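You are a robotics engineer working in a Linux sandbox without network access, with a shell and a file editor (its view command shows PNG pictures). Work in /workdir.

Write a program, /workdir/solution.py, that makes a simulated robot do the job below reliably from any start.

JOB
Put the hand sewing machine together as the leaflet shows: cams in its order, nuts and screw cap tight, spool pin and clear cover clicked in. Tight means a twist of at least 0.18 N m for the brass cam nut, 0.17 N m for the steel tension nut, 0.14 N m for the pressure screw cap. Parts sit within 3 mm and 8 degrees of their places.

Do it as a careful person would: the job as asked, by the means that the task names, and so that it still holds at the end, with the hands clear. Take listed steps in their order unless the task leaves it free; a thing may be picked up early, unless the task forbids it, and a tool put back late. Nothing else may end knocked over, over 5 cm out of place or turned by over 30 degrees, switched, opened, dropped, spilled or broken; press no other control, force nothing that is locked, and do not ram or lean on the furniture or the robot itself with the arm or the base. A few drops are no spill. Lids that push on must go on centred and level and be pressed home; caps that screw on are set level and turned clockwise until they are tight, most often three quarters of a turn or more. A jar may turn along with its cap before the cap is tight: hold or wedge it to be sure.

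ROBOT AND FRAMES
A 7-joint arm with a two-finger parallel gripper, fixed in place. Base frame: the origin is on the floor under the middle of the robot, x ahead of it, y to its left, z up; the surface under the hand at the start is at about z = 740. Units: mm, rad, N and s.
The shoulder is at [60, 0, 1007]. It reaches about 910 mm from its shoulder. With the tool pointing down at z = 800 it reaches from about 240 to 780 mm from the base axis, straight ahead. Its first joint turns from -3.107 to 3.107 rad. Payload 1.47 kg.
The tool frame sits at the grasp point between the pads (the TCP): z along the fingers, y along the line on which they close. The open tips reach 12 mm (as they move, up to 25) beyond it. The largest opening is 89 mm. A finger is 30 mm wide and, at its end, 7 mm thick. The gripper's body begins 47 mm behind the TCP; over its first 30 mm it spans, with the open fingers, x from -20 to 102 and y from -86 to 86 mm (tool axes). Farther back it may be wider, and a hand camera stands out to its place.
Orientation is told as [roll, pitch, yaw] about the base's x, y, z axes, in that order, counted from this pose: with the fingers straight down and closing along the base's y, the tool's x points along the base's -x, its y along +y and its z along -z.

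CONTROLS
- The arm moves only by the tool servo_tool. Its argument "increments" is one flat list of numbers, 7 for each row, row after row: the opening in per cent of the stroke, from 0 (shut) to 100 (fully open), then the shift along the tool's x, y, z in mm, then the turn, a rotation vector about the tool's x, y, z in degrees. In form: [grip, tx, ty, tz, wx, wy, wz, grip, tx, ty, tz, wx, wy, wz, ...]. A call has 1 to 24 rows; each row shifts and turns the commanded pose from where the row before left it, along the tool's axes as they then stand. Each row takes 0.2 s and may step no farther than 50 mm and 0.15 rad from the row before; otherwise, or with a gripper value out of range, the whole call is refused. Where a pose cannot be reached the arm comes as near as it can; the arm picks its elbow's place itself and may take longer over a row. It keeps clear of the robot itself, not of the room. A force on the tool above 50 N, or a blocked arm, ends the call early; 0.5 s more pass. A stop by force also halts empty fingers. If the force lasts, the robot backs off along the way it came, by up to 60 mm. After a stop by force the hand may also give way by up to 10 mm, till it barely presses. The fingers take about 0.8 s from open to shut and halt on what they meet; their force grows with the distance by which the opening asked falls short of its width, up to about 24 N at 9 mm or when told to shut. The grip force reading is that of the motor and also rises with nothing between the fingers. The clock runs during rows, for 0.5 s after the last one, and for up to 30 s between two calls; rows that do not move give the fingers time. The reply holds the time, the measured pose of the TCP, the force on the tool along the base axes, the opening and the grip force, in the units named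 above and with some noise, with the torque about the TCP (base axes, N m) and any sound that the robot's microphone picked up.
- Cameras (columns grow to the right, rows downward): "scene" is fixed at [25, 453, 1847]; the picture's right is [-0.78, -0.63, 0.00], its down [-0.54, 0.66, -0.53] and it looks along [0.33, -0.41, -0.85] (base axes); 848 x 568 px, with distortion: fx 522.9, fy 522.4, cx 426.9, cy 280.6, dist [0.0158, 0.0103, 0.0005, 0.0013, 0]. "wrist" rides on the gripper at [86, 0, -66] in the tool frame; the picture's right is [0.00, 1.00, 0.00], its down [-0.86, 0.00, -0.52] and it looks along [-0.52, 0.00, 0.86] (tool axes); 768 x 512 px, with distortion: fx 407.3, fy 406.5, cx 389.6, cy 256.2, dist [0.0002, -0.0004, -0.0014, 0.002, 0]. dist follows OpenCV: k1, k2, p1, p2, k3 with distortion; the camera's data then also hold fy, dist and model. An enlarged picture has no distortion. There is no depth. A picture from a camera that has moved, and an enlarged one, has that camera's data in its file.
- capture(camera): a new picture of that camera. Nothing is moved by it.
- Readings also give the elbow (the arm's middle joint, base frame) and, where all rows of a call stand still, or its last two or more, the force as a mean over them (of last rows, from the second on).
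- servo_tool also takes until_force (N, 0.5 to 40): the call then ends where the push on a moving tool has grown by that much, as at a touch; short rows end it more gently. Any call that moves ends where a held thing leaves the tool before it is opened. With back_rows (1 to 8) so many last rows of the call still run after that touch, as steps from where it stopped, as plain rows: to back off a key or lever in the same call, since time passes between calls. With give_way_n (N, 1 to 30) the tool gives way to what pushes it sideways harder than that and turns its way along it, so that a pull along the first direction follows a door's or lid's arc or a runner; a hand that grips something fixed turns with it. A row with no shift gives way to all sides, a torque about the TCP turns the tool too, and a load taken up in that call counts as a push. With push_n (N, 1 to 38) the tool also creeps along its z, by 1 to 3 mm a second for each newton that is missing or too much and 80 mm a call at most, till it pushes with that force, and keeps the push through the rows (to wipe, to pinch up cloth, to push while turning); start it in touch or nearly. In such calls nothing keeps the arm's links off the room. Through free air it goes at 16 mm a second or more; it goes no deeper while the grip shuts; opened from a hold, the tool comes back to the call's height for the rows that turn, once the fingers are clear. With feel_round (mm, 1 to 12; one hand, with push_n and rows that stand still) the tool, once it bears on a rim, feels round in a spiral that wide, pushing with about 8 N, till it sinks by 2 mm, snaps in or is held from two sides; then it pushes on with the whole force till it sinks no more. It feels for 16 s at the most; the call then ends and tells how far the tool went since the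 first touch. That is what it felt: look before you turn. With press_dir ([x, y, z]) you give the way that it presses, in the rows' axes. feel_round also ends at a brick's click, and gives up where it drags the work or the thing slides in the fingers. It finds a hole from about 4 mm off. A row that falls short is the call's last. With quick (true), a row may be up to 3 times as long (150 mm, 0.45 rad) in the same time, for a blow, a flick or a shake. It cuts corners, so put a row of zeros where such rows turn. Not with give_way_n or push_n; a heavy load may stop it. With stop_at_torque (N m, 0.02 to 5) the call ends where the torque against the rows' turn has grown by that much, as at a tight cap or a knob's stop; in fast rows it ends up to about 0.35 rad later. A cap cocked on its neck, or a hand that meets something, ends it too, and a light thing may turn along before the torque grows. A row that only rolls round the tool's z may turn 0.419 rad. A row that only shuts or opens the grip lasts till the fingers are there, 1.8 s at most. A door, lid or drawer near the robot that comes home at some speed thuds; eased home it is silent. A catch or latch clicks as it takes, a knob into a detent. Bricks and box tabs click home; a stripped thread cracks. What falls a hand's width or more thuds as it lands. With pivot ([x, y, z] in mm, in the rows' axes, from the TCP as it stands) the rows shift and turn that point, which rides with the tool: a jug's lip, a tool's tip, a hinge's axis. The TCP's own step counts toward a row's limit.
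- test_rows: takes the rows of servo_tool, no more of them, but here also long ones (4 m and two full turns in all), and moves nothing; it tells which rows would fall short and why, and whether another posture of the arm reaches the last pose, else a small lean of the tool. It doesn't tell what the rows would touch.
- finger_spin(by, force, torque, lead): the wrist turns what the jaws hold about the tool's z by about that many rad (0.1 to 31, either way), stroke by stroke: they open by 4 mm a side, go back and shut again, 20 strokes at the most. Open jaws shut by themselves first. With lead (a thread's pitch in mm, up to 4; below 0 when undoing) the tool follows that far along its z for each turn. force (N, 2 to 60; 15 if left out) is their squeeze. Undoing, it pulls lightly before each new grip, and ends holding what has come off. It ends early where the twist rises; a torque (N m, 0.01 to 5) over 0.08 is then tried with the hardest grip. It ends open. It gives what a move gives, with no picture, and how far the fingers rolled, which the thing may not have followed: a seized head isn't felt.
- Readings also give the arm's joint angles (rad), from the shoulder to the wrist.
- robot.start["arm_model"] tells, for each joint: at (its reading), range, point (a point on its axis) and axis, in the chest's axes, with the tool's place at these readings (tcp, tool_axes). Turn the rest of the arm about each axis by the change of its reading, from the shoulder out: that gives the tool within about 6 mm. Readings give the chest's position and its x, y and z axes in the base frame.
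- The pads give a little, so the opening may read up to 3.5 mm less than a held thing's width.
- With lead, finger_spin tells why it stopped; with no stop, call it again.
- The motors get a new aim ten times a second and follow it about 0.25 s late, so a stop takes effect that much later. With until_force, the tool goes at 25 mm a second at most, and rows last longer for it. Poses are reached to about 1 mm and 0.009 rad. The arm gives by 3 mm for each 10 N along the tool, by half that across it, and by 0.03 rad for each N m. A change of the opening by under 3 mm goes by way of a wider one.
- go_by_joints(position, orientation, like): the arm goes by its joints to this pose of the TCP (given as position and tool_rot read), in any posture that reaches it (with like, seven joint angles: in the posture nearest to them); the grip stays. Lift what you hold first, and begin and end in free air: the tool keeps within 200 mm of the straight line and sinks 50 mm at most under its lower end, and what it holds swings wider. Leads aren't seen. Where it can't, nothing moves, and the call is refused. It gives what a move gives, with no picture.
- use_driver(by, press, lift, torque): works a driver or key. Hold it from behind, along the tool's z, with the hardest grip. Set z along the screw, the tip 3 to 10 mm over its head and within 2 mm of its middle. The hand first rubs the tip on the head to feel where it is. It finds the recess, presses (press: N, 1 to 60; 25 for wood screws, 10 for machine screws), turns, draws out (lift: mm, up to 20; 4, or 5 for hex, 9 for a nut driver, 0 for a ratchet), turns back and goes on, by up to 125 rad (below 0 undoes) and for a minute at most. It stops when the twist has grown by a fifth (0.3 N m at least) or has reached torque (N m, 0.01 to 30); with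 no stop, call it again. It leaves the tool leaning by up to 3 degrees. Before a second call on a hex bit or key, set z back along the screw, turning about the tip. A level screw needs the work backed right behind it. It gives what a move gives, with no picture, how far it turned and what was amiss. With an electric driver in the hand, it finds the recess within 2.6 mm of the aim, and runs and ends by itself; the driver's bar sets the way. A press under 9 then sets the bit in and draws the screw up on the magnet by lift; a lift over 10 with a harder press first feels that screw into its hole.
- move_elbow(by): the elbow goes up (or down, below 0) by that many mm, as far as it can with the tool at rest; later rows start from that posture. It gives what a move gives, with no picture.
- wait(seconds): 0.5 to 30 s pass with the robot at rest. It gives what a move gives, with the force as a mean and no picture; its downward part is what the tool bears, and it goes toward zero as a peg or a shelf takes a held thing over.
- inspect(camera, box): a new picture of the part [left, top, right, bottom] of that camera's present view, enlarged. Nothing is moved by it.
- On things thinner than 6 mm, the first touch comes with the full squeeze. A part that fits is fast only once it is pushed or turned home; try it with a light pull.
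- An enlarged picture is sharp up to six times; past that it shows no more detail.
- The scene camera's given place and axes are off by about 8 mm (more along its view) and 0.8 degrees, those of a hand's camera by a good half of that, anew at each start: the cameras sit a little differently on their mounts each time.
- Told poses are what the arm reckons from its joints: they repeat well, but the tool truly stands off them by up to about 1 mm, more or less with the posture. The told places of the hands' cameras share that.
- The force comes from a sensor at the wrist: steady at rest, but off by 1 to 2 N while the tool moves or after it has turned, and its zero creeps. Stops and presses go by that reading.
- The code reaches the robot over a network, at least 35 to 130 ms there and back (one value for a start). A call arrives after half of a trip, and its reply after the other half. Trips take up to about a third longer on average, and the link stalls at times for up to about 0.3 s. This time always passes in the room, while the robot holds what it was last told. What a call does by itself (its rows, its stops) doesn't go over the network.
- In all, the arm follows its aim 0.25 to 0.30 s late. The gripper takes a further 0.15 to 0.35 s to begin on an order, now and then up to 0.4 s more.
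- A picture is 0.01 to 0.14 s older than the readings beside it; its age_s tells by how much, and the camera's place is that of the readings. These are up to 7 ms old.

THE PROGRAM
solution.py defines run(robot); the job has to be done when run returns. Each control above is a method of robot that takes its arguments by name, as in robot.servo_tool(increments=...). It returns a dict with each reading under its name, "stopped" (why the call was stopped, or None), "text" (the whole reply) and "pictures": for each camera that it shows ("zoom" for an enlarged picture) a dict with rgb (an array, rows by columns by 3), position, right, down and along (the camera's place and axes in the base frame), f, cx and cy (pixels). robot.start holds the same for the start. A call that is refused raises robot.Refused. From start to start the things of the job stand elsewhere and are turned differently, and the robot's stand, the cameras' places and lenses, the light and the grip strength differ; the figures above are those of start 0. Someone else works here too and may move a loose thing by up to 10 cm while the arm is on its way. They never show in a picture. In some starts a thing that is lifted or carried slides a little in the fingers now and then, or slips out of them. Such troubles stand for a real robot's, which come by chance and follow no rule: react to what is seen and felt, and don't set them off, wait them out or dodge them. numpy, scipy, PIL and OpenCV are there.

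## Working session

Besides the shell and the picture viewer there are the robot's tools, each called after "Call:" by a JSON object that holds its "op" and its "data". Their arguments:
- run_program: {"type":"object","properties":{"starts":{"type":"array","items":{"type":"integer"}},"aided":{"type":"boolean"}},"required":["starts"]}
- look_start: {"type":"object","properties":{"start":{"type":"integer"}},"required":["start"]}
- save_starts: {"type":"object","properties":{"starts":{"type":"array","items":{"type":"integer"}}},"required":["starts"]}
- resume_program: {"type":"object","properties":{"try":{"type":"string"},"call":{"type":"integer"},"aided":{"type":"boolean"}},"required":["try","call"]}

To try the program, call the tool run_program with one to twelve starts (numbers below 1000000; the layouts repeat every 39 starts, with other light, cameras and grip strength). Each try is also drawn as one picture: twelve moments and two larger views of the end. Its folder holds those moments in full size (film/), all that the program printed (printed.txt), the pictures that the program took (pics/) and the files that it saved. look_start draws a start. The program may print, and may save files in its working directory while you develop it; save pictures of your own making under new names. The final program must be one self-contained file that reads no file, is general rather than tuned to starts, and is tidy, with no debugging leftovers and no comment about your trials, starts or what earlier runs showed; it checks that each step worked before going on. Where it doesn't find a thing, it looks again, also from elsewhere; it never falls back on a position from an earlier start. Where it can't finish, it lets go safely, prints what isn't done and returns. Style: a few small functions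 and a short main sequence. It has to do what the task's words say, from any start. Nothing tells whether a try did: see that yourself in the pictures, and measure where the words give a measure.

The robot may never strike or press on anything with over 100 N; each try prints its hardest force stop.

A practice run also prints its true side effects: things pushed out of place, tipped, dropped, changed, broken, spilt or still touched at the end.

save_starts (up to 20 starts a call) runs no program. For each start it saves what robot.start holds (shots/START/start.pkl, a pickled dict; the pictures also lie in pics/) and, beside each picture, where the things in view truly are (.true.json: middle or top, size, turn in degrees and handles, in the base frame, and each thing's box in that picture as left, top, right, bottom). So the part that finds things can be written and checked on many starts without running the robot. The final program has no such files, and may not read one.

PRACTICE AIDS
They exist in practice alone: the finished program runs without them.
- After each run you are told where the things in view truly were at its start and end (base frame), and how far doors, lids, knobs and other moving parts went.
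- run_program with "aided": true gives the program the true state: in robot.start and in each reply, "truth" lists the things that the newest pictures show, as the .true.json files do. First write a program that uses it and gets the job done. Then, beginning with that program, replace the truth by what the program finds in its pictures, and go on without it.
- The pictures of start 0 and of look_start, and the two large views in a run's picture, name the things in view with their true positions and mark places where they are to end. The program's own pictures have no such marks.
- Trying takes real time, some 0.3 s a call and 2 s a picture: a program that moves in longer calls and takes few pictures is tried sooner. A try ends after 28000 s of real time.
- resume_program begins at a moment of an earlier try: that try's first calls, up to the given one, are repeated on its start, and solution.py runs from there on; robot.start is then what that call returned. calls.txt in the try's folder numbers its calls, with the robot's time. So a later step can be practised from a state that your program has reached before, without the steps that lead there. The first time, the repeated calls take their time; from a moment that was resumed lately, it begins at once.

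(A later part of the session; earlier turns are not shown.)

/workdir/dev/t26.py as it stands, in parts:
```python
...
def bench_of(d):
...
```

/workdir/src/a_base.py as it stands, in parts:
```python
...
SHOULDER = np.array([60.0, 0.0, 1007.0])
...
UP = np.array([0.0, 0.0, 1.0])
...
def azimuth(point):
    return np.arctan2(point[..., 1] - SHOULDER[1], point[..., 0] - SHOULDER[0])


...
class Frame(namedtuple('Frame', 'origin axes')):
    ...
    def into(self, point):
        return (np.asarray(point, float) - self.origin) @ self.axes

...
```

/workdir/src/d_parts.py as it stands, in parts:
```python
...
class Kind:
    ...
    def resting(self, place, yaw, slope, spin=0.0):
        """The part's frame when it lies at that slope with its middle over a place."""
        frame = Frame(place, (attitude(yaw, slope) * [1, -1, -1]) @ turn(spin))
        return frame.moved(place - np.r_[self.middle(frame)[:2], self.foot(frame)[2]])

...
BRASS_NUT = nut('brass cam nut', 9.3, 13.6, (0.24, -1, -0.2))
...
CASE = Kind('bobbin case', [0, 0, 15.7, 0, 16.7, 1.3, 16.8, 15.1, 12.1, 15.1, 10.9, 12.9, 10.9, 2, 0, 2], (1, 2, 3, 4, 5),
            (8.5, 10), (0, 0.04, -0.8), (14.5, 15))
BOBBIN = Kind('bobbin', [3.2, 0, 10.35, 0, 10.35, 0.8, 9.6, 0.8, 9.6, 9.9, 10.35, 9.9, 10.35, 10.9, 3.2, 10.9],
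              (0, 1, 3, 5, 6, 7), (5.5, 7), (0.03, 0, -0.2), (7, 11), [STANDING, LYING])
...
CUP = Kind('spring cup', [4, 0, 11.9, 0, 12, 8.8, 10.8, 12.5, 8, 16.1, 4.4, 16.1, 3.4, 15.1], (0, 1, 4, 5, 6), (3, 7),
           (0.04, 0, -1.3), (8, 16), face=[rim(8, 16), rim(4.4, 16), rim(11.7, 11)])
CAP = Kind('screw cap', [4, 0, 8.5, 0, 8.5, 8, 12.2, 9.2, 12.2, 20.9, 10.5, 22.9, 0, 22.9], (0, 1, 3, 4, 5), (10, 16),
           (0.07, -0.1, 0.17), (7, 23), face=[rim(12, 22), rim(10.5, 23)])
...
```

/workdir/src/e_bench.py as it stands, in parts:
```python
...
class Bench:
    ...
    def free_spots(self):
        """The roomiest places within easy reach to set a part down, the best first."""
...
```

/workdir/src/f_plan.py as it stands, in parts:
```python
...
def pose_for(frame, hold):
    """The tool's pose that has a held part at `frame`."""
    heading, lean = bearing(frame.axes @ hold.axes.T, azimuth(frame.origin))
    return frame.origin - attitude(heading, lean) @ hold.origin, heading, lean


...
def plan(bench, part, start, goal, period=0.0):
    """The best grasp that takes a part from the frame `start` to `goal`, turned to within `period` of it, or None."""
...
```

```bash
cd /workdir; sed -n 153,270p runs/035_start23/log.txt | cut -c1-220
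```

```text
 203.9 #156 === STEP bobbin real 276
 203.9 #156 PLAN bobbin [ -19.9 -184.    -0. ] zaxis 1.0 h -0.02 lean 0.20 -> h 1.26 lean 0.20 foot [ 1.4  0.  32. ] cpu 1.6
 207.4 #157    . servo 6  [ 431.1  122.  1120.8] F [-0.2  0.  -0.6] Tz 0.0 w 39.6 0.1 j [ 0.6 -0.2 -0.1  1.8 -0.2  1.6 -1.1] | 
 208.7 #158    . servo 1  [ 431.1  122.  1121. ] F [-0.2 -0.1 -0.2] Tz 0.0 w 27.6 0.0 j [ 0.6 -0.2 -0.1  1.8 -0.2  1.6 -1.1] | 
 210.1 #159    . go_by 0  [ 349.2   48.8 1120.3] F [ 0.7  0.  -0.7] Tz -0.02 w 27.6 0.0 j [ 0.2 -0.5  0.   2.  -0.1  1.8 -0.5] | 
 211.5 #160    . go_by 0  [ 255.7    3.7 1119.9] F [ 0.8 -0.3 -1.1] Tz -0.01 w 27.6 0.0 j [ 0.  -0.8  0.   2.2  0.   1.9  0. ] | 
 213.5 #161    . servo 7  [255.6   3.9 857.2] F [ 0.3  0.  -1.3] Tz 0.0 w 27.6 0.1 j [ 0.  -0.7  0.   2.9  0.   1.1  0. ] | 
 213.5 #162 LOC 28 sight bobbin d [-0.6  0.6 -0. ] rot [-0.  0.  0.] sup 0.79 truth-fit [ 0.3 -0.5  0.3] tilt 0 cpu 0.1
 216.9 #163    . servo 4 {'until_force': 8} [255.4   4.9 791.1] F [ 0.  -0.1  0. ] Tz 0.0 w 27.6 0.0 j [ 0.  -0.5  0.   3.   0.   0.8  0. ] | 
 218.5 #164    . servo 5 {'until_force': 5} [255.4   4.6 771.2] F [ 0.  -0.2  0.1] Tz -0.01 w 27.6 0.2 j [ 0.  -0.4  0.   3.   0.   0.7  0. ] | 
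 219.7 #165    . servo 1  [255.5   4.6 771.3] F [ 0.   0.1 -0.1] Tz 0.0 w 20.0 23.3 j [ 0.  -0.4  0.   3.   0.   0.7  0. ] | 
 219.7 #165 ROUTE top 133 len 348 cpu 0.7
 224.2 #166    . servo 20  [345.8 121.6 871.6] F [ 1.9 -0.9  0. ] Tz -0.03 w 0.0 18.0 j [ 0.4 -0.3  0.1  2.6 -0.1  1.  -0.8] | stopped in row 17: the held thing left the tool
 224.2 #166 FAILED the bobbin is not in the fingers
 225.6 #167    . servo 1  [342.1 121.7 871.8] F [-0.5  0.4  0.6] Tz 0.02 w 26.8 0.1 j [ 0.4 -0.3  0.1  2.6 -0.1  1.  -0.8] | 
 226.8 #168    . servo 3  [342.1 121.7 896.2] F [-0.3  0.   0.8] Tz 0.01 w 26.8 0.1 j [ 0.4 -0.4  0.1  2.6 -0.1  1.  -0.8] | 
 226.8 #168      astray [-3.7  0.1  0.6] deg 0.2
 228.6 #169    . servo 6  [ 342.1  121.5 1119.5] F [-0.3  0.   0.7] Tz 0.01 w 26.8 0.1 j [ 0.4 -0.5  0.1  2.  -0.1  1.7 -0.9] | 
 230.2 #170    . servo 1  [ 341.6  121.9 1119.8] F [-0.6  0.1  0.6] Tz 0.02 w 88.8 0.0 j [ 0.4 -0.5  0.1  2.  -0.1  1.7 -0.9] | 
 232.2 #171    . go_by 0  [ 367.4  278.5 1149.2] F [-0.3  0.1 -0.5] Tz -0.01 w 88.8 0.1 j [ 0.7 -0.3  0.   1.9 -0.   1.4  0.3] | 
 233.3 #172    . wait 0 {'seconds': 0.5} [ 367.5  278.1 1149.2] F [-0.4  0.  -0.6] Tz 0.0 w 88.8 0.0 j [ 0.7 -0.3  0.   1.9 -0.   1.4  0.3] | 
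 233.3 #173 LOC 29 look_on_post bobbin d [-0.2 -0.1 -2.5] rot [-0.  0.  0.] sup 0.38 truth-fit [  25.6 -140.1  -35.2] tilt 90 cpu 0.1
 234.9 #174    . go_by 0  [ 186.8  192.8 1147.7] F [-0.3  0.2 -0.5] Tz -0.01 w 88.8 0.1 j [ 1.1 -0.9  0.   2.3 -0.1  1.6  0.6] | 
 236.0 #175    . wait 0 {'seconds': 0.5} [ 186.9  192.8 1147.5] F [-0.3  0.1 -0.5] Tz -0.01 w 88.8 0.1 j [ 1.1 -0.9  0.   2.3 -0.1  1.6  0.6] | 
 236.0 #176 LOC 30 examine bobbin d [0. 0. 0.] rot [0. 0. 0.] sup 0.00 truth-fit [40.3 86.5  4.3] tilt 90 cpu 0.0
 237.6 #177    . go_by 0  [ 317.   131.  1135.9] F [-0.3  0.3 -0.4] Tz -0.02 w 88.8 0.1 j [ 0.5 -1.   0.   2.4 -0.1  1.3  0.3] | 
 239.0 #178    . go_by 0  [ 405.2  -14.9 1124.3] F [-0.8  0.6 -1.1] Tz -0.04 w 88.8 0.1 j [-0.  -1.  -0.   2.6  0.   0.9 -0.1] | 
 240.1 #179    . wait 0 {'seconds': 0.5} [ 405.1  -14.7 1124.6] F [-0.7  0.2 -1.1] Tz -0.02 w 88.8 0.0 j [-0.  -1.  -0.   2.6  0.   0.9 -0.1] | 
 241.8 #181    . go_by 0  [ 413.8  -35.4 1126.2] F [-0.4  0.1 -1. ] Tz 0.0 w 88.8 0.1 j [-0.1 -0.8  0.1  2.5 -0.3  1.   0.7] | 
 243.2 #182    . go_by 0  [ 419.9  -58.8 1128.1] F [-1.   0.3 -0.3] Tz 0.06 w 88.8 0.1 j [-0.3 -0.6  0.3  2.2 -0.4  1.3  1.3] | 
 244.3 #183    . wait 0 {'seconds': 0.5} [ 419.8  -58.8 1127.9] F [-1.1  0.3 -0.5] Tz 0.07 w 88.8 0.0 j [-0.3 -0.6  0.3  2.2 -0.4  1.3  1.3] | 
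 246.1 #185    . go_by 0  [ 423.7  -22.5 1128.1] F [-0.8  0.1 -0.8] Tz 0.02 w 88.8 0.0 j [-0.1 -0.8  0.1  2.4 -0.2  1.   0.5] | 
 248.0 #186    . go_by 0  [ 423.6   13.9 1127.9] F [-0.8  0.  -1. ] Tz -0.02 w 88.8 0.0 j [-0.  -0.8 -0.1  2.4  0.2  1.  -0.5] | 
 249.7 #187    . go_by 0  [ 419.8   49.2 1127.7] F [-0.7 -0.3 -0.2] Tz -0.05 w 88.8 0.0 j [ 0.1 -0.6 -0.2  2.2  0.4  1.3 -1.4] | 
 250.8 #188    . wait 0 {'seconds': 0.5} [ 419.8   49.2 1127.9] F [-1.2 -0.2 -0.1] Tz -0.08 w 88.8 0.1 j [ 0.1 -0.6 -0.2  2.2  0.4  1.3 -1.4] | 
 253.9 #190    . go_by 0  [ 379.   319.9 1136.7] F [-0.9 -0.1 -0.8] Tz -0.04 w 88.8 0.2 j [ 0.8 -0.4  0.   2.1  0.   1.  -0. ] | 
 255.0 #191    . wait 0 {'seconds': 0.5} [ 379.   320.  1136.7] F [-0.9 -0.3 -0.7] Tz -0.03 w 88.8 0.0 j [ 0.8 -0.4  0.   2.1  0.   1.  -0. ] | 
 256.7 #193    . go_by 0  [ 262.1   99.3 1159.4] F [-0.4  0.1 -0.3] Tz 0.0 w 88.8 0.0 j [ 0.5 -0.9 -0.   2.2 -0.   1.7  0. ] | 
 257.8 #194    . wait 0 {'seconds': 0.5} [ 262.5   99.5 1159.5] F [-0.1  0.2 -0.4] Tz -0.01 w 88.8 0.0 j [ 0.5 -0.9 -0.   2.2 -0.   1.7  0. ] | 
 259.6 #196    . go_by 0  [ 577.   173.4 1132. ] F [-0.7  0.3 -0.9] Tz -0.03 w 88.8 0.1 j [ 0.3 -0.2 -0.   2.  -0.   0.8  0. ] | 
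 260.7 #197    . wait 0 {'seconds': 0.5} [ 577.   172.8 1132.5] F [-0.8  0.1 -1.1] Tz -0.02 w 88.8 0.1 j [ 0.3 -0.2 -0.   2.  -0.   0.8  0. ] | 
 263.0 #199    . go_by 0  [ 576.2 -123.7 1132.5] F [-0.8  0.1 -1.1] Tz 0.0 w 88.8 0.1 j [-0.2 -0.2 -0.   2.   0.   0.8  0. ] | 
 264.1 #200    . wait 0 {'seconds': 0.5} [ 576.4 -123.7 1132.5] F [-0.6  0.1 -1.1] Tz 0.0 w 88.8 0.1 j [-0.2 -0.2 -0.   2.   0.   0.8  0. ] | 
 266.7 #202    . go_by 0  [ 267.4 -124.1 1160. ] F [-0.3 -0.1 -0.5] Tz 0.0 w 88.8 0.1 j [-0.5 -0.8  0.   2.2  0.   1.7  0. ] | 
 267.8 #203    . wait 0 {'seconds': 0.5} [ 267.4 -124.  1160. ] F [-0.1  0.  -0.7] Tz 0.0 w 88.8 0.1 j [-0.5 -0.8  0.   2.2  0.   1.7  0. ] | 
 269.5 #205    . go_by 0  [ 363.3 -393.1 1139.8] F [-0.5  0.2 -0.4] Tz 0.01 w 88.8 0.1 j [-0.9 -0.2 -0.   1.9  0.   1.   0. ] | 
 270.6 #206    . wait 0 {'seconds': 0.5} [ 363.5 -392.8 1139.7] F [-0.6  0.2 -0.7] Tz 0.02 w 88.8 0.0 j [-0.9 -0.2 -0.   1.9  0.   1.   0. ] | 
 272.6 #208    . go_by 0  [ 515.4 -408.8 1133.2] F [-0.6  0.4 -1.1] Tz 0.0 w 88.8 0.1 j [-0.8  0.   0.1  1.7 -0.   0.8  0. ] | 
 273.6 #209    . wait 0 {'seconds': 0.5} [ 515.5 -408.7 1132.7] F [-0.7  0.3 -1. ] Tz 0.01 w 88.8 0.0 j [-0.8  0.   0.1  1.7 -0.   0.8  0. ] | 
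 273.6 #210 CHANGES [[-107.0, -145.0, 0.0], [-29.0, -229.0, 0.0], [-210.0, 329.0, 0.0], [332.0, -229.0, 0.0], [-323.0, 329.0, 0.0]]
 275.9 #211    . go_by 0  [ 502.6 -180.5 1128.5] F [-1.1 -0.1 -1.5] Tz 0.03 w 88.8 0.1 j [-0.4 -0.4 -0.   2.2  0.   0.7 -0. ] | 
 278.1 #212    . go_by 0  [ 405.9  -15.2 1124.9] F [-0.7  0.  -1.1] Tz -0.01 w 88.8 0.0 j [-0.1 -1.  -0.   2.6  0.   0.9 -0.1] | 
 279.1 #213    . wait 0 {'seconds': 0.5} [ 405.8  -15.3 1124.8] F [-0.8 -0.2 -1.3] Tz 0.02 w 88.8 0.1 j [-0.1 -1.  -0.   2.6  0.   0.9 -0.1] | 
 280.5 #215    . go_by 0  [ 341.   -85.3 1142.3] F [-0.5  0.2 -0.9] Tz -0.01 w 88.8 0.0 j [-0.3 -0.9 -0.   2.4  0.   1.3 -0. ] | 
 281.7 #216    . go_by 0  [ 267.1 -125.2 1159.5] F [-0.4  0.2 -0.5] Tz -0.01 w 88.8 0.0 j [-0.5 -0.8 -0.   2.2  0.   1.7  0. ] | 
 282.8 #217    . wait 0 {'seconds': 0.5} [ 267.2 -125.1 1159.5] F [-0.5  0.  -0.6] Tz 0.0 w 88.8 0.0 j [-0.5 -0.8 -0.   2.2  0.   1.7  0. ] | 
 284.2 #219    . go_by 0  [ 293.9   -9.8 1160.3] F [-0.2  0.  -0.8] Tz 0.0 w 88.8 0.0 j [-0.  -0.8  0.   2.2 -0.   1.7  0. ] | 
 285.6 #220    . go_by 0  [ 262.9   99.5 1160. ] F [-0.3 -0.1 -0.6] Tz 0.0 w 88.8 0.0 j [ 0.5 -0.9 -0.   2.2 -0.   1.7  0. ] | 
 286.7 #221    . wait 0 {'seconds': 0.5} [ 262.9   99.3 1160. ] F [-0.2  0.1 -0.4] Tz -0.01 w 88.8 0.0 j [ 0.5 -0.9 -0.   2.2 -0.   1.7  0. ] | 
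 286.7 #222 SCRUT 31 bobbin [0 7 4] [-107.3 -144.1   10.3] slope 90 sup 0.71 [([-107.0, -144.0, 10.0], 90)] cpu 1.6
 286.7 #222 PLAN bobbin [-110.2 -139.5   10.3] zaxis -0.0 None cpu 0.4
 286.7 #222 PLAN bobbin [-110.2 -139.5   10.3] zaxis -0.0 h 0.19 lean -0.00 -> h 0.19 lean -0.00 foot [ 7.   0.  20.1] cpu 0.1
 286.7 #222 PLAN bobbin [-308.   51.    9.] zaxis 1.0 h -0.00 lean 0.29 -> h 1.28 lean 0.29 foot [13.   0.  31.9] cpu 1.4
 286.7 #222 PLAN bobbin [-18. 171.   0.] zaxis 1.0 h -0.00 lean 0.29 -> h 1.28 lean 0.29 foot [13.   0.  31.9] cpu 1.3
 286.7 #222 PLAN bobbin [-118.  171.    0.] zaxis 1.0 h 0.00 lean 0.29 -> h 1.28 lean 0.29 foot [13.   0.  31.9] cpu 1.2
 286.7 #222 PLAN bobbin [ 532. -149.    0.] zaxis 1.0 h 0.00 lean 0.29 -> h 1.28 lean 0.29 foot [13.   0.  31.9] cpu 1.1
 286.7 #222 PLAN bobbin [-110.2 -139.5   10.3] zaxis -0.0 h 0.19 lean -0.00 -> h -1.57 lean -0.00 foot [ 7.   0.  20.1] cpu 0.1
 317.1 #223    . servo 1  [ 262.9   99.2 1160. ] F [-0.1  0.1 -0.6] Tz 0.0 w 27.2 0.1 j [ 0.5 -0.9 -0.   2.2 -0.   1.7  0. ] | 
 318.1 #224    . go_by 0  [ 290.3   90.2 1119.8] F [-0.3  0.2 -0.2] Tz 0.0 w 27.2 0.1 j [ 0.4 -0.8  0.   2.2  0.   1.7 -0.2] | 
 320.3 #225    . servo 7  [289.7  90.1 855.9] F [-0.4  0.  -0.1] Tz 0.0 w 27.2 0.1 j [ 0.4 -0.7  0.   3.   0.   0.8 -0.2] | 
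 320.3 #226 LOC 32 sight bobbin d [0.2 0.3 0. ] rot [ 0.  -0.  -0.2] sup 0.77 truth-fit [-0.4 -0.6 -0.6] tilt 90 cpu 0.1
 323.4 #227    . servo 3 {'until_force': 8} [290.   90.1 798.7] F [ 0.2 -0.3  0. ] Tz 0.0 w 27.2 0.1 j [ 0.4 -0.4  0.   3.   0.   0.6 -0.2] | 
 325.6 #228    . servo 8 {'until_force': 5} [289.9  90.3 769.7] F [ 0.   0.3 -0.2] Tz 0.0 w 27.2 0.0 j [ 0.4 -0.3  0.   3.   0.   0.4 -0.2] | 
 326.8 #229    . servo 1  [289.9  90.3 769.7] F [ 0.1  0.1 -0.2] Tz 0.0 w 20.4 22.6 j [ 0.4 -0.3  0.   3.   0.   0.4 -0.2] | 
 326.8 #229 ROUTE top 125 len 384 cpu 0.8
 332.4 #230    . servo 21  [485.3 293.7 804.8] F [-0.1  0.3  0.3] Tz 0.0 w 20.4 22.5 j [ 0.3  0.4  0.3  2.  -0.2  0.7  1.7] | 
 332.4 #231 LOC 33 feel_hold bobbin d [ 0.2 -0.  -0.1] rot [-0.   0.3 -0. ] sup 0.81 truth-fit [ 0.5 -0.9 -0.7] tilt 90 cpu 0.2
 333.5 #232    . servo 1  [485.5 293.7 797. ] F [-0.2  0.1  0.3] Tz 0.0 w 20.4 22.8 j [ 0.3  0.4  0.3  2.  -0.2  0.7  1.7] | 
 335.4 #233    . servo 6 {'until_force': 3} [485.2 293.5 779.1] F [-0.4 -0.2  0.5] Tz 0.0 w 20.4 23.1 j [ 0.3  0.5  0.3  2.  -0.2  0.7  1.7] | stopped in row 6: touch
 336.8 #234    . servo 1  [485.1 293.5 779.1] F [-0.1 -0.2 -0.3] Tz -0.01 w 26.4 0.0 j [ 0.3  0.5  0.3  2.  -0.2  0.7  1.7] | 
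 337.8 #235    . servo 2  [484.9 293.1 802.7] F [ 0.3  0.1 -0.5] Tz 0.0 w 26.4 0.1 j [ 0.3  0.4  0.3  2.  -0.2  0.7  1.7] | 
 340.1 #236    . servo 8  [ 484.7  293.5 1119.5] F [ 0.3  0.  -0.6] Tz 0.0 w 88.8 0.0 j [ 0.3  0.2  0.4  1.4 -0.1  1.6  1.6] | 
 342.4 #237    . go_by 0  [ 367.9  277.6 1149.8] F [ 0.   0.1 -0.7] Tz 0.0 w 88.8 0.0 j [ 0.7 -0.3  0.   1.9 -0.   1.4  0.2] | 
 343.4 #238    . wait 0 {'seconds': 0.5} [ 367.8  277.6 1149.7] F [ 0.1  0.2 -0.8] Tz 0.0 w 88.8 0.1 j [ 0.7 -0.3  0.   1.9 -0.   1.4  0.3] | 
 343.4 #239 LOC 34 look_on_post bobbin d [-0.2  0.3 -3.3] rot [-0. -0.  0.] sup 0.41 truth-fit [-175.2   54.7  -25.4] tilt 90 cpu 0.1
 345.2 #240    . go_by 0  [ 428.7  433.3 1153.3] F [ 0.1 -0.1 -0.8] Tz -0.01 w 88.8 0.0 j [ 0.9  0.3  0.   1.2 -0.   1.5  0.2] | 
 346.2 #241    . wait 0 {'seconds': 0.5} [ 428.8  433.2 1153.5] F [ 0.3  0.1 -0.7] Tz 0.0 w 88.8 0.0 j [ 0.9  0.3  0.   1.2 -0.   1.5  0.2] | 
 346.2 #242 LOC 35 examine bobbin d [-0.8 -0.  -0. ] rot [-0.  -0.   0.2] sup 0.79 truth-fit [ 0.8 -0.1 -0.6] tilt 90 cpu 0.2
 346.2 #242 PLAN bobbin [-303.5   53.2   19.3] zaxis -0.0 None cpu 0.4
 346.2 #242 PLAN bobbin [-303.5   53.2   19.3] zaxis -0.0 h -1.57 lean -0.00 -> h -1.57 lean -0.00 foot [ 7.   0.  20.1] cpu 0.2
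 346.2 #242 PLAN bobbin [-18. 171.   0.] zaxis 1.0 h -0.00 lean 0.29 -> h 1.28 lean 0.29 foot [13.   0.  31.9] cpu 1.4
 346.2 #242 PLAN bobbin [-118.  171.    0.] zaxis 1.0 h 0.00 lean 0.29 -> h 1.28 lean 0.29 foot [13.   0.  31.9] cpu 1.3
 346.2 #242 PLAN bobbin [ 532. -149.    0.] zaxis 1.0 h 0.00 lean 0.29 -> h 1.28 lean 0.29 foot [13.   0.  31.9] cpu 1.2
 346.2 #242 PLAN bobbin [392.  21.   9.] zaxis 1.0 h 0.00 lean 0.29 -> h 1.28 lean 0.29 foot [13.   0.  31.9] cpu 1.6
 346.2 #242 PLAN bobbin [-303.5   53.2   19.3] zaxis -0.0 h -1.57 lean -0.00 -> h -1.57 lean -0.00 foot [ 7.   0.  20.1] cpu 0.2
 377.2 #243    . servo 1  [ 428.8  433.3 1153.5] F [ 0.   0.2 -0.6] Tz -0.01 w 27.9 0.0 j [ 0.9  0.3  0.   1.2 -0.   1.5  0.2] | 
 380.4 #244    . go_by 0  [ 484.2  293.5 1119.9] F [ 0.  -0.1 -0.6] Tz 0.0 w 27.9 0.1 j [ 0.7  0.2 -0.1  1.4  0.   1.6  1.6] | 
 382.5 #245    . servo 7  [484.2 293.4 864.3] F [-0.1 -0.1 -0.1] Tz -0.01 w 27.9 0.1 j [ 0.6  0.3 -0.   2.   0.   0.9  1.6] | 
 382.5 #246 LOC 36 sight bobbin d [ 0.8 -0.2 -0. ] rot [ 0.  0. -0.] sup 0.69 truth-fit [ 0.   0.1 -0.6] tilt 90 cpu 0.1
 385.6 #247    . servo 3 {'until_force': 8} [485.2 293.4 807.1] F [0.1 0.2 0. ] Tz 0.0 w 27.9 0.0 j [ 0.6  0.4  0.   2.  -0.   0.7  1.6] | 
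 387.6 #248    . servo 7 {'until_force': 5} [485.6 293.3 779.6] F [ 0.  -0.4 -0.2] Tz 0.0 w 27.9 0.0 j [ 0.6  0.4  0.   2.1 -0.   0.7  1.6] | 
 389.0 #249    . servo 1  [485.6 293.4 779.8] F [ 0.1 -0.3  0.2] Tz 0.0 w 20.4 23.3 j [ 0.6  0.4  0.   2.1 -0.   0.7  1.6] | 
 389.0 #249 ROUTE top 72 len 373 cpu 0.7
 393.5 #250    . servo 16  [606.3   3.7 797.5] F [-0.4  0.   0.7] Tz 0.01 w 20.4 23.1 j [ 0.2  0.5 -0.2  1.9  0.2  0.7  1.5] | 
 393.5 #251 LOC 37 feel_hold bobbin d [ 0.2 -0.   0.2] rot [-0.   0.4 -0.1] sup 0.78 truth-fit [ 0.2 -0.3 -1.5] tilt 90 cpu 0.2
 394.5 #252    . servo 1  [606.2   4.3 788.5] F [-0.4 -0.3  0.7] Tz 0.01 w 20.4 22.9 j [ 0.2  0.5 -0.2  1.9  0.1  0.7  1.5] | 
 396.5 #253    . servo 6 {'until_force': 3} [606.    4.3 770.9] F [0.  0.  0.4] Tz 0.0 w 20.4 23.1 j [ 0.2  0.5 -0.2  1.9  0.2  0.7  1.5] | stopped in row 6: touch
 398.0 #254    . servo 1  [606.    4.3 770.9] F [-0.1 -0.1 -0.1] Tz 0.0 w 26.4 0.0 j [ 0.2  0.5 -0.2  1.9  0.2  0.7  1.5] | 
 399.2 #255    . servo 2  [606.1   4.2 795. ] F [ 0.  -0.3 -0.2] Tz -0.01 w 26.4 0.1 j [ 0.2  0.5 -0.2  1.9  0.1  0.7  1.5] | 
 401.6 #256    . servo 9  [ 605.9    4.  1120.7] F [-0.1  0.   0.4] Tz 0.0 w 88.4 0.0 j [ 0.2  0.3 -0.3  1.3  0.1  1.6  1.5] | 
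 403.8 #257    . go_by 0  [ 508.1  173.2 1134.9] F [ 0.6 -0.2 -1.4] Tz -0.01 w 88.4 0.1 j [ 0.4 -0.  -0.   1.6 -0.1  1.5  0.9] | 
 405.4 #258    . go_by 0  [ 367.9  277.6 1148.8] F [ 0.4 -0.1 -1. ] Tz 0.0 w 88.4 0.1 j [ 0.7 -0.3  0.   1.9 -0.   1.4  0.2] | 
 406.4 #259    . wait 0 {'seconds': 0.5} [ 368.4  277.4 1149. ] F [ 0.4 -0.2 -1.4] Tz 0.0 w 88.4 0.0 j [ 0.7 -0.3  0.   1.9 -0.   1.4  0.2] | 
 406.4 #260 LOC 38 look_on_post bobbin d [-0.2  0.1 -2.8] rot [-0.  0.  0.] sup 0.39 truth-fit [114.9 174.6 -34.9] tilt 90 cpu 0.0
 408.6 #261    . go_by 0  [ 545.2  207.5 1141.9] F [ 0.6 -0.1 -1.7] Tz -0.01 w 88.4 0.1 j [ 0.4 -0.1  0.   1.7 -0.1  1.2  0.3] | 
 409.7 #262    . wait 0 {'seconds': 0.5} [ 545.2  207.4 1141.8] F [ 0.6 -0.2 -1.6] Tz 0.0 w 88.4 0.1 j [ 0.4 -0.1  0.   1.7 -0.1  1.2  0.3] | 
 409.7 #263 LOC 39 examine bobbin d [-0.1  0.6 -0. ] rot [-0.  -0.   0.3] sup 0.73 truth-fit [-0.2 -0.9 -0.6] tilt 90 cpu 0.2
 409.7 #263 PLAN bobbin [-13.1 170.9  10.3] zaxis -0.0 None cpu 0.3
```

```bash
cd /workdir; cat dev/t52.py; cat build.sh; ls dev; cat dev/t61.py
```

```text
from t51 import *
F='dev/fits52_%s.pkl'%sys.argv[1]
fits=pickle.load(open(F,'rb')) if os.path.exists(F) else {}
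for n,(name,B,s,k,t,hits) in enumerate(cases()):
    if n%2!=int(sys.argv[1]) or not hits or n in (12,16,15,41,42,3): continue
    if n not in fits:
        rig(B,s); ch=all_changes(B,k); r=int(np.argmin([np.linalg.norm((p-t['centre'])[:2]) for p,_ in ch])); fits[n]=tuple(B.scrutinise(k,*ch[r])[0])
    B.cams=order; seat=next(x for x in seats(B) if x.kind is k); part=Part(k); part.frame=Frame(*fits[n]); B.loose=[Part(PLATE)]*(k in(CASE,BOBBIN,PLATE))
    goal=seat.frame.moved(max(seat.slack-4,1)*seat.frame.axes[:,2]); t0=time.time(); tag=''; first=(B.machine.into(k.middle(part.frame)).round(),'%.0f'%np.degrees(part.frame.slope))
    for _ in range(4):
        g=plan(B,part,part.frame,goal,k.period)
        if g: tag+='direct'; break
        g=plan_stopover(B,part,goal)
        if g: part.frame=g.goal; tag+='via %.0f (%.1f %.1f) '%(np.degrees(g.goal.slope),pose_for(g.start,g.hold)[2],pose_for(g.goal,g.hold)[2]); continue
        w=plan_drag(B,part,part.frame)
        if not w: tag+='NONE'; break
        part.frame=w[1]; tag+='drag '
    if tag!='direct': print(n,k.name,*first,tag,'%.1fs'%(time.time()-t0),flush=True)
pickle.dump(fits,open(F,'wb'))
#!/bin/bash
cd /workdir; cat src/*.py > solution.py; if [ "$1" != final ]; then cat dev/tail.py $1 >> solution.py; fi; python3 -c "import ast;ast.parse(open('solution.py').read())" && wc -l solution.py
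cal.py
cal0.pkl
cal1.pkl
col1.py
col2.py
det0.pkl
det1.pkl
dr.py
drop.py
dv.py
ed.py
ev.py
exp1.py
exp2.py
exp3.py
fits52_0.pkl
fits52_1.pkl
lib0.py
lib1.py
locs.py
m0.py
m1.py
mock.py
mont.py
p1.py
p2.py
raw.py
sc.py
scatter.py
seg.py
sup.py
t1.py
t10.py
t11.py
t12.py
t13.py
t14.py
t15.py
t16.py
t17.py
t18.py
t19.py
t2.py
t20.py
t21.py
t22.py
t23.py
t24.py
t25.py
t26.py
t27.py
t28.py
t29.py
t3.py
t30.py
t31.py
t32.py
t33.py
t34.py
t35.py
t36.py
t37.py
t38.py
t39.py
t4.py
t40.py
t41.py
t42.py
t43.py
t44.py
t45.py
t46.py
t47.py
t48.py
t49.py
t5.py
t50.py
t51.py
t52.py
t53.py
t6.py
t60.py
t61.py
t62.py
t63.py
t64.py
t7.py
t8.py
t9.py
tail.py
torq.py
trays.pkl
truth.py
vis0.py
x0.npy
x_side.py
from dv import *
from t26 import *
d=[k for k in R if k.endswith('start16')][0]
B=bench_of(d)
for seat in seats(B):
    kind=seat.kind; part=next(p for p in B.loose if p.kind is kind)
    if kind.name=='white cam':
        f,part.frame=part.frame,None; t=time.time(); w=plan_drag(B,part,f); print(w and B.machine.into(w[1].origin),time.time()-t)
        print([(l,round(h-azimuth(p),2),clearance(B.obstacles(),hand(0),p[None],h,l).min().round(1)) for p,h,l in w[0]])
        break
    B.loose.remove(part); B.fixed+=kind.bulk(seat.frame)[:1]
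```

```bash
cd /workdir; for s in 16 1 3 8 22 25 26; do echo "== $s"; grep -E "DRAG|TWIST|FAILED|SCRUT|END" runs/035_start$s/log.txt | cut -c1-200; done
```

```text
== 16
 330.9 #209 DRAG [-16.1 276.1   0. ] (array([-10.5, 226.4,   0. ]), [-0.45, -0.43, -0.38, -0.35, -0.3, -0.28, -0.25]) cpu 6.3
 582.7 #353 TWIST 0.30 16
 809.4 #484 TWIST 0.33 15
 968.7 #582 TWIST 0.24 16
1091.9 #654 END real 1965 []
== 1
 169.4 #132 FAILED the bobbin case is not in the fingers
 237.0 #187 SCRUT 28 bobbin case [7 3 1] [ -90.9 -177.3    7.5] slope 0 sup 0.82 [([-90.0, -177.0, 7.0], 0)] cpu 3.5
 623.0 #412 TWIST 0.36 9
 755.6 #490 FAILED the screw cap is not in the fingers
 820.8 #545 SCRUT 71 screw cap [2 0 7] [-115.1  -31.8   71.9] slope 0 sup 0.79 [] cpu 2.7
 905.9 #594 TWIST 0.32 2
1057.6 #692 TWIST 0.27 16
1185.5 #770 END real 1897 []
== 3
 543.9 #330 TWIST 0.38 4
 695.0 #411 FAILED the screw cap is not in the fingers
 782.2 #468 TWIST 0.34 6
 944.1 #566 TWIST 0.31 16
1065.5 #638 END real 1930 []
== 8
 567.1 #356 TWIST 0.40 5
 768.0 #474 TWIST 0.40 2
 912.5 #563 TWIST 0.33 8
1029.0 #635 END real 1772 []
== 22
 537.2 #328 TWIST 0.39 3
 742.4 #446 TWIST 0.32 4
 881.6 #533 TWIST 0.33 6
1008.7 #608 END real 1789 []
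== 25
 529.7 #346 TWIST 0.32 3
 725.4 #463 TWIST 0.39 2
 875.2 #561 TWIST 0.30 16
 994.7 #634 END real 1768 []
== 26
 568.5 #365 TWIST 0.26 16
 771.4 #492 TWIST 0.29 16
 920.7 #588 TWIST 0.21 16
1038.9 #659 END real 1871 []
```

```bash
cd /workdir; cat dev/t26.py; cat dev/dv.py; cat dev/tail.py
```

```text
from dv import *
exec(source())
R={**pickle.load(open('dev/det0.pkl','rb')),**pickle.load(open('dev/det1.pkl','rb'))}
order=[CAMS[i] for i in (0,4,2,3,1)]
def bench_of(d):
    M,S,TR,F=R[d]
    B=Bench.__new__(Bench); B.machine=Frame(*M); B.sheet=Frame(*S); B.trays=[Frame(*t) for t in TR]; B.loose=[Part(k) for k in KINDS]; B.fixed=[]; B.cams=order
    for p,f in zip(B.loose,F):
        p.frame=Frame(*f) if f else None
        if p.kind.perch:
            height, radius = (15, 19) if p.kind is PIN else (p.kind.perch, 10)
            B.fixed.append(Block(Frame(B.on_floor(p.frame.origin), np.eye(3)), 0, 0, height, radius))
    return B
if __name__=='__main__':
  for i,d in enumerate(sorted(R)):
    if i%2!=int(sys.argv[1]): continue
    B=bench_of(d); out=[]; tp=[]; tr=[]; tops=[]
    for seat in seats(B):
        kind=seat.kind; part=next(p for p in B.loose if p.kind is kind)
        goal=seat.frame.moved(max(seat.slack-4,1)*seat.frame.axes[:,2])
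        t0=time.time(); g=plan(B,part,part.frame,goal,kind.period); tp.append(time.time()-t0); tag=''
        if not g:
            tag='*%s'%B.machine.into(part.frame.origin)[:2].round()
            for rest,place in product(kind.rests[:2],B.free_spots()):
                g=plan(B,part,part.frame,kind.resting(place,azimuth(place),rest),0)
                if g: break
            if g:
                part.frame=g.goal; g=plan(B,part,part.frame,goal,kind.period)
                if not g: tag+='NO2'
        if not g: out.append(f'NONE {seat.kind.name}{tag}')
        else:
            p0=pose_for(g.start,g.hold); o=seat.frame.axes[:,2]; p1=pose_for(Frame(seat.frame.origin+(seat.mouth+17)*o,g.goal.axes),g.hold)
            if tag or abs(p0[2])>.01 or abs(p1[2])>.01: out.append(f'{seat.kind.name[:3]}{seat.kind.name[-2:]}{tag} {p0[2]:.1f}/{p1[2]:.1f}')
            part.hold,part.frame=g.hold,None
            t0=time.time(); r=route(B,part,p0,p1); tr.append(time.time()-t0)
            tops.append('--' if r is None else '%.0f'%(r[:,2].max()-max(p0[0][2],p1[0][2])))
        B.loose.remove(part); B.fixed+=kind.bulk(seat.frame)[:1]
    print(d[9:],'plan %.1f route %.1f'%(max(tp),max(tr)),', '.join(out),'\n     ',' '.join(tops),flush=True)
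import sys,pickle,time,glob,json,os
sys.path.insert(0,'/workdir/dev')
import numpy as np, cv2
np.set_printoptions(suppress=True,precision=2,linewidth=170)
def load(f):
    d=json.load(open(f[:-4]+'.json')); d['rgb']=cv2.imread(f)[:,:,::-1].copy(); return d
def sheet(ims,cols,out):
    h=max(i.shape[0] for i in ims); w=max(i.shape[1] for i in ims); rows=(len(ims)+cols-1)//cols
    M=np.zeros((rows*h,cols*w,3),np.uint8)
    for k,i in enumerate(ims): M[k//cols*h:k//cols*h+i.shape[0],k%cols*w:k%cols*w+i.shape[1]]=i
    cv2.imwrite(out,M[:,:,::-1],[1,88])
def u8(x): return np.ascontiguousarray(np.clip(np.nan_to_num(x),0,255).astype(np.uint8))
def label(im,t,at=(2,12),col=(255,255,0),s=0.4):
    cv2.putText(im,t,at,0,s,(0,0,0),3,cv2.LINE_AA); cv2.putText(im,t,at,0,s,col,1,cv2.LINE_AA); return im
def dots(im,q,col=(0,255,0),r=10):
    for p in np.reshape(q,(-1,2)): cv2.circle(im,(int(p[0]*16),int(p[1]*16)),r,col,-1,cv2.LINE_AA,4)
    return im
def source(*names): return ''.join(open(f).read() for f in sorted(glob.glob('/workdir/src/*.py')) if not names or os.path.basename(f)[0] in names)
def mount0(G): return G['Frame'](np.array([86,0,-66.4]),G['Rotation'].from_matrix(np.array([[0,1,0],[-.856,0,-.517],[-.517,0,.856]]).T).as_matrix())
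def views(d,mount=None,G=None):
    m=json.load(open(d+'/truth.json'))['meta']; fs=sorted(glob.glob(d+'/pics/*_wrist.png'))[1:]
    return [G['View'](load(f),G['Frame'](np.array(k[0]),np.array(k[1])),mount or mount0(G)) for f,k in zip(fs,m)]
def surveys(G):
    for d,(m,M) in pickle.load(open('/workdir/dev/cal1.pkl','rb')).items():
        yield d,views('/workdir/'+d,G['Frame'](*m),G),G['Frame'](*M),json.load(open('/workdir/'+d+'/truth.json'))['truth']


# ======================= development only =======================
import time, pickle, traceback, sys
np.set_printoptions(suppress=True, precision=1, linewidth=200)
PROBE=False; LOG = open('log.txt', 'w'); SHOTS = []; STATE = dict(truth={}, t=0, t0=time.time(), call=0, n=0)
NAME={'bobbin':'orange bobbin','cover plate':'bobbin cover plate','clear cover':'clear cam cover','screw cap':'pressure screw cap','spool felt':'red spool felt','thread spool':'teal thread spool','crank handle':'wooden crank handle'}
def tn(k): return NAME.get(k.name,k.name.replace(' cam',' stitch cam') if k.name.endswith('cam') else k.name)
def log(*a): print('%6.1f #%d'%(STATE['t'],STATE['call']),*a,file=LOG,flush=True)
class Spy:
    def __init__(s,r): s.r=r; s.start=r.start; s.Refused=r.Refused
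    def __getattr__(s,n):
        def f(**k):
            try: r=getattr(s.r,n)(**k)
            except s.Refused as e: log('REFUSED',n,str(e)[:200]); raise
            STATE['call']+=1; STATE['t']=r.get('time_s',STATE['t'])
            if r.get('pictures'): STATE['truth']=r.get('truth',[])
            if 'position' in r:
                t=[l for l in r['text'].split('\n')[8:] if not l.startswith(('chest','joint','elbow','stops so'))]
                t=' / '.join(t).replace("the force on the tool changed by as much as was asked; the commanded pose now lies on the row's line, as far along as the tool got",'touch').replace('; the commanded pose is now the measured one','')
                o={a:b for a,b in k.items() if a not in('increments','position','orientation','like','press_dir')}
                log('   .',n[:5],len(k.get('increments',[]))//7,o or '',np.array(r['position']),'F',np.array(r['wrist_force']),'Tz',r['wrist_torque'][2],'w',r['gripper_width'],r['grip_force'],'j',np.array(r['joint angles']),'|',t[:260])
            return r
        return f
def spy(name):
    def wrap_(g):
        inner=globals()[name]; globals()[name]=lambda *a,**k: g(inner,*a,**k)
    return wrap_
@spy('locate')
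def _(f,kind,view,expected,pivot,spread,*a,**k):
    t0=time.process_time(); out=f(kind,view,expected,pivot,spread,*a,**k); fr,sup=out[:2]; who=sys._getframe(2).f_code.co_name
    if 'quiet' in STATE: STATE['quiet'].append(view); return out
    STATE['n']+=1
    if who=='refit': who=sys._getframe(3).f_code.co_name
    d=(fr.origin-expected.origin)@pivot.axes; rv=np.degrees(Rotation.from_matrix(fr.axes@expected.axes.T).as_rotvec()@pivot.axes)
    tt=[t for t in STATE['truth'] if t['name'].startswith(tn(kind))]; tr=''
    if tt:
        t=min(tt,key=lambda t:np.linalg.norm(fr.origin-t['centre'])); tr='truth-fit %s tilt %s'%((np.array(t['centre'])-fr.out(0,0,kind.height/2))@pivot.axes,t.get('tilt'))
    log('LOC',STATE['n'],who,kind.name,'d',d,'rot',rv,'sup %.2f'%sup,tr,'cpu %.1f'%(time.process_time()-t0))
    im=view.rgb.copy()
    for F,c in((expected,(255,0,0)),(fr,(0,255,0))):
        for p in view.pixel(kind.outline(F,view.eye.origin)[:,0]): cv2.circle(im,(int(np.clip(p[0],-99,999)*16),int(np.clip(p[1],-99,999)*16)),30,c,-1,cv2.LINE_AA,4)
    im=cv2.resize(im,(384,256),interpolation=cv2.INTER_AREA)
    for c,w in(((0,0,0),3),((255,255,0),1)): cv2.putText(im,'%d #%d %s %s %.2f'%(STATE['n'],STATE['call'],who,kind.name,sup),(2,14),0,0.5,c,w,cv2.LINE_AA)
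    cv2.imwrite('loc_%03d_%s_%s.jpg'%(STATE['n'],who,kind.name.replace(' ','')),im[:,:,::-1])
    pickle.dump(dict(kind=kind.name,tool=tuple(view.tool),eye=tuple(view.eye),expected=tuple(expected),pivot=tuple(pivot),spread=spread,found=tuple(fr),sup=sup,truth=tt,call=STATE['call'],who=who,white=STATE.get('white'),n=STATE['n'],
        pic=dict(png=cv2.imencode('.png',view.rgb)[1],f=view.focal[0],cx=view.centre[0],cy=view.centre[1])),open('loc_%03d.pkl'%STATE['n'],'wb'))
    return out
@spy('plan')
def _(f,bench,part,*a,**k):
    t0=time.process_time(); g=f(bench,part,*a,**k); s=None
    if sys._getframe(2).f_code.co_name!='grasp_for' and not g: return g
    if g:
        p0,p1=pose_for(g.start,g.hold),pose_for(g.goal,g.hold); s='h %.2f lean %.2f -> h %.2f lean %.2f foot %s'%(p0[1]-azimuth(p0[0]),p0[2],p1[1]-azimuth(p1[0]),p1[2],g.hold.origin)
    log('PLAN',part.kind.name,bench.machine.into(a[0].origin),'zaxis %.1f'%a[0].axes[2,2],s,'cpu %.1f'%(time.process_time()-t0)); return g
@spy('route')
def _(f,bench,part,*a,**k):
    t0=time.process_time(); g=f(bench,part,*a,**k)
    log('ROUTE',g is not None and 'top %.0f len %.0f'%(g[:,2].max()-TABLE,np.linalg.norm(np.diff(g[:,:3],axis=0),axis=1).sum()),'cpu %.1f'%(time.process_time()-t0)); return g
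@spy('do_step')
def _(f,bench,seat):
    log('=== STEP',seat.kind.name,'real %d'%(time.time()-STATE['t0'])); STATE['bench']=bench
    if PROBE: log('PROBE before'); look_on_post(bench,seat)
    ok=f(bench,seat)
    if PROBE and ok: log('PROBE after'); look_on_post(bench,seat)
    return ok
@spy('twist')
def _(f,arm):
    c=STATE['call']; v=f(arm); log('TWIST %.2f'%v,STATE['call']-c-1); return v
@spy('plan_drag')
def _(f,b,p,fr):
    t0=time.process_time(); v=f(b,p,fr); log('DRAG',b.machine.into(fr.origin),v and (b.machine.into(v[1].origin),[round(float(p[2]),2) for p in v[0]]),'cpu %.1f'%(time.process_time()-t0)); return v
@spy('let_go')
def _(f,bench,part):
    log('FAILED',sys.exc_info()[1]); return f(bench,part)
@spy('lift_of')
def _(f,arm,part,seat):
    v=f(arm,part,seat)
    if STATE.get('lift')!=(STATE['call']): log('     lift %.1f xy'%v,seat.frame.into(arm.tool.out(part.hold.origin))[:2])
    STATE['lift']=STATE['call']; return v
_arrive=Arm.arrive
def arrive(self,point,heading,lean):
    e=self.tool.origin-point; a=np.degrees(Rotation.from_matrix(self.tool.axes@attitude(heading,lean).T).magnitude())
    if np.linalg.norm(e)>2 or a>1.2: log('     astray',e,'deg %.1f'%a)
    return _arrive(self,point,heading,lean)
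Arm.arrive=arrive
_study=Bench.study
def study(self,views):
    _study(self,views); STATE['white']=self.white; STATE['views']=views
    log('STUDY',self.machine.origin,'%.2f'%np.degrees(self.machine.yaw),self.arm.mount.origin,[c.name[0] for c in self.cams])
Bench.study=study
_stock=Bench.take_stock
def stock(self):
    _stock(self); views=STATE['views']
    log('STOCK',[(p.kind.name,p.frame and self.machine.into(p.frame.origin)[:2].round().tolist()) for p in self.loose])
    pickle.dump(dict(machine=tuple(self.machine),sheet=tuple(self.sheet),trays=[tuple(t) for t in self.trays],mount=tuple(self.arm.mount),white=self.white,tools=[tuple(v.tool) for v in views],loose=[(p.kind.name,p.frame and tuple(p.frame)) for p in self.loose]),open('study.pkl','wb'))
    im=np.nan_to_num(mosaic(views,self.machine.out(grid(np.arange(-500,620,1.2),np.arange(340,-250,-1.2),14)))).clip(0,255).astype(np.uint8)
    for p in self.loose:
        if p.frame:
            q=self.machine.into(p.frame.origin); q=(int((q[0]+500)/1.2),int((340-q[1])/1.2)); cv2.circle(im,q,2,(255,0,255),-1); cv2.putText(im,p.kind.name[:9],(q[0]-20,q[1]-16),0,0.38,(0,0,255),1,cv2.LINE_AA)
    cv2.imwrite('study.jpg',im[:,:,::-1])
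Bench.take_stock=stock
_changes=Bench.changes
def changes(self,kind):
    c=_changes(self,kind); log('CHANGES',[self.machine.into(p).round().tolist() for p,_ in c]); return c
_scr=Bench.scrutinise
def scrutinise(self,kind,place,lk):
    t0=time.process_time(); STATE['quiet']=[]; f,s=_scr(self,kind,place,lk); q=STATE.pop('quiet'); STATE['n']+=1
    tt=[t for t in STATE['truth'] if t['name'].startswith(tn(kind))]
    log('SCRUT',STATE['n'],kind.name,lk,f and self.machine.into(kind.middle(f)),f and 'slope %.0f'%np.degrees(f.slope),'sup %.2f'%s,[(self.machine.into(t['centre']).round().tolist(),t.get('tilt')) for t in tt],'cpu %.1f'%(time.process_time()-t0))
    ims=[]
    for v in q[:3]:
        im=v.rgb.copy()
        for p in v.pixel(kind.outline(f,v.eye.origin)[:,0]) if f else []: cv2.circle(im,(int(np.clip(p[0],-99,999)),int(np.clip(p[1],-99,999))),1,(0,255,0),-1)
        ims.append(cv2.resize(im,(384,256),interpolation=cv2.INTER_AREA))
    cv2.imwrite('loc_%03d_scrut_%s.jpg'%(STATE['n'],kind.name.replace(' ','')),np.hstack(ims)[:,:,::-1]); return f,s
Bench.scrutinise=scrutinise
Bench.changes=changes
_run=run
def run(robot):
    try: _run(Spy(robot))
    except Exception: log(traceback.format_exc()); print(traceback.format_exc()[-600:])
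    b=STATE.get('bench'); log('END real %d'%(time.time()-STATE['t0']),b and [p.kind.name for p in b.loose])
```

```bash
cd /workdir; export OMP_NUM_THREADS=1; cat > dev/t70.py <<'E'
from t26 import *
print(sorted(R)[:30])
d=[k for k in R if k.endswith('start16')][0]
B=bench_of(d)
for kind in (BOBBIN,CASE,BRASS_NUT,CUP,CAP):
  part=next(p for p in B.loose if p.kind is kind); part.frame=None
  spots=B.free_spots(); print(kind.name,B.machine.into(spots), np.linalg.norm((spots-SHOULDER)[:,:2],axis=1))
  for place in spots[:3]:
    out=[]
    for ask in np.arange(0,2*np.pi,np.pi/4):
        part.frame=kind.resting(place,azimuth(place)+ask,LYING); t=time.time()
        gs=[plan(B,part,part.frame,kind.resting(p,0,STANDING)) for p in spots]
        out.append(''.join('x' if g else '.' for g in gs))
    print(out,flush=True)
  part.frame=None
E
time python3 dev/t70.py
```

```text
['runs/014_start0', 'runs/014_start1', 'runs/014_start10', 'runs/014_start11', 'runs/014_start2', 'runs/014_start3', 'runs/014_start4', 'runs/014_start5', 'runs/014_start6', 'runs/014_start7', 'runs/014_start8', 'runs/014_start9', 'runs/015_start13', 'runs/015_start16', 'runs/015_start21', 'runs/015_start22', 'runs/015_start27', 'runs/015_start33', 'runs/015_start35', 'runs/015_start37', 'runs/016_start24']
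bobbin [[ 532. -149.    0.]
 [ 222. -159.    0.]
 [ -78. -159.    0.]
 [-168. -149.    0.]] [601.86 410.23 413.66 463.5 ]
['....', '....', '....', '....', '....', '....', '....', '....']
['....', '....', '....', '....', '....', '....', '....', '....']
['....', '....', '....', '....', '....', '....', '....', '....']
bobbin case [[ 532. -149.    0.]
 [ 222. -159.    0.]
 [ -78. -159.    0.]
 [-168. -149.    0.]] [601.86 410.23 413.66 463.5 ]
['....', '....', 'xxxx', 'xxxx', 'xxxx', 'xxxx', '....', '....']
['....', '....', 'xxxx', 'xxxx', 'xxxx', 'xxxx', 'xxxx', 'xxxx']
['....', '....', 'xxxx', 'xxxx', 'xxxx', 'xxxx', '....', '....']
brass cam nut [[ 532. -149.    0.]
 [ 222. -159.    0.]
 [ -78. -159.    0.]
 [-168. -149.    0.]] [601.86 410.23 413.66 463.5 ]
['....', '....', 'xxxx', 'xxxx', 'xxxx', 'xxxx', '....', '....']
['....', '....', '....', 'xxxx', 'xxxx', 'xxxx', 'xxxx', 'xxxx']
['....', '....', 'xxxx', 'xxxx', 'xxxx', 'xxxx', '....', '....']
spring cup [[ 532. -149.    0.]
 [ 222. -159.    0.]
 [-148. -159.    0.]
 [-338. -109.    9.]] [601.86 410.23 444.6  600.02]
['....', '....', 'xxx.', 'xxxx', 'xxxx', 'xxxx', '....', '....']
['....', '....', 'xxx.', 'xxxx', 'xxxx', 'xxxx', 'xxxx', 'xxxx']
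Still running in the background as job /tmp/bash_jobs.1000/bc9bd0f08dfd (pid 11306).
```

```bash
cd /workdir; kill -- -$(cat /tmp/bash_jobs.1000/bc9bd0f08dfd/pid) 2>/dev/null; cat /tmp/bash_jobs.1000/bc9bd0f08dfd/stdout | tail -6; export OMP_NUM_THREADS=1; cat > dev/t70.py <<'E'
from t26 import *
d=[k for k in R if k.endswith('start16')][0]
B=bench_of(d)
kind=BOBBIN
part=next(p for p in B.loose if p.kind is kind); part.frame=None
spots=B.free_spots()
up=float(sys.argv[1])
for place in spots[1:3]:
    out=[]
    for ask in np.arange(0,2*np.pi,np.pi/2):
        part.frame=kind.resting(place,azimuth(place)+ask,LYING); t=time.time()
        g=plan(B,part,part.frame,kind.resting(spots[2]+up*UP,0,STANDING))
        out.append(g and ('%.2f %.2f'%(pose_for(g.start,g.hold)[2],pose_for(g.goal,g.hold)[2]),g.hold.origin.round(1).tolist(),round(time.time()-t,1)))
    print(up,out,flush=True)
E
timeout 100 python3 dev/t70.py 4 & timeout 100 python3 dev/t70.py 7; wait
```

```text
 [ 222. -159.    0.]
 [-148. -159.    0.]
 [-338. -109.    9.]] [601.86 410.23 444.6  600.02]
['....', '....', 'xxx.', 'xxxx', 'xxxx', 'xxxx', '....', '....']
['....', '....', 'xxx.', 'xxxx', 'xxxx', 'xxxx', 'xxxx', 'xxxx']
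['....', '....', 'xxxx', 'xxxx', 'xxxx', 'xxxx', '....', '....']
4.0 [None, None, ('-0.98 0.59', [-0.1, -0.0, 28.0], 1.8), ('-0.98 0.59', [-0.1, -0.0, 28.0], 1.8)]
7.0 [None, ('-0.59 0.98', [5.8, 0.0, 25.4], 1.7), ('-0.88 0.69', [0.4, -0.0, 27.6], 1.8), ('0.59 -0.98', [-5.8, 0.0, 26.1], 1.8)]
7.0 [None, ('0.59 -0.98', [-5.8, 0.0, 26.1], 1.8), ('-0.88 0.69', [0.4, -0.0, 27.6], 1.8), None]
4.0 [None, ('0.69 -0.88', [-5.4, 0.0, 26.6], 1.9), ('-0.98 0.59', [-0.1, -0.0, 28.0], 1.8), None]
```

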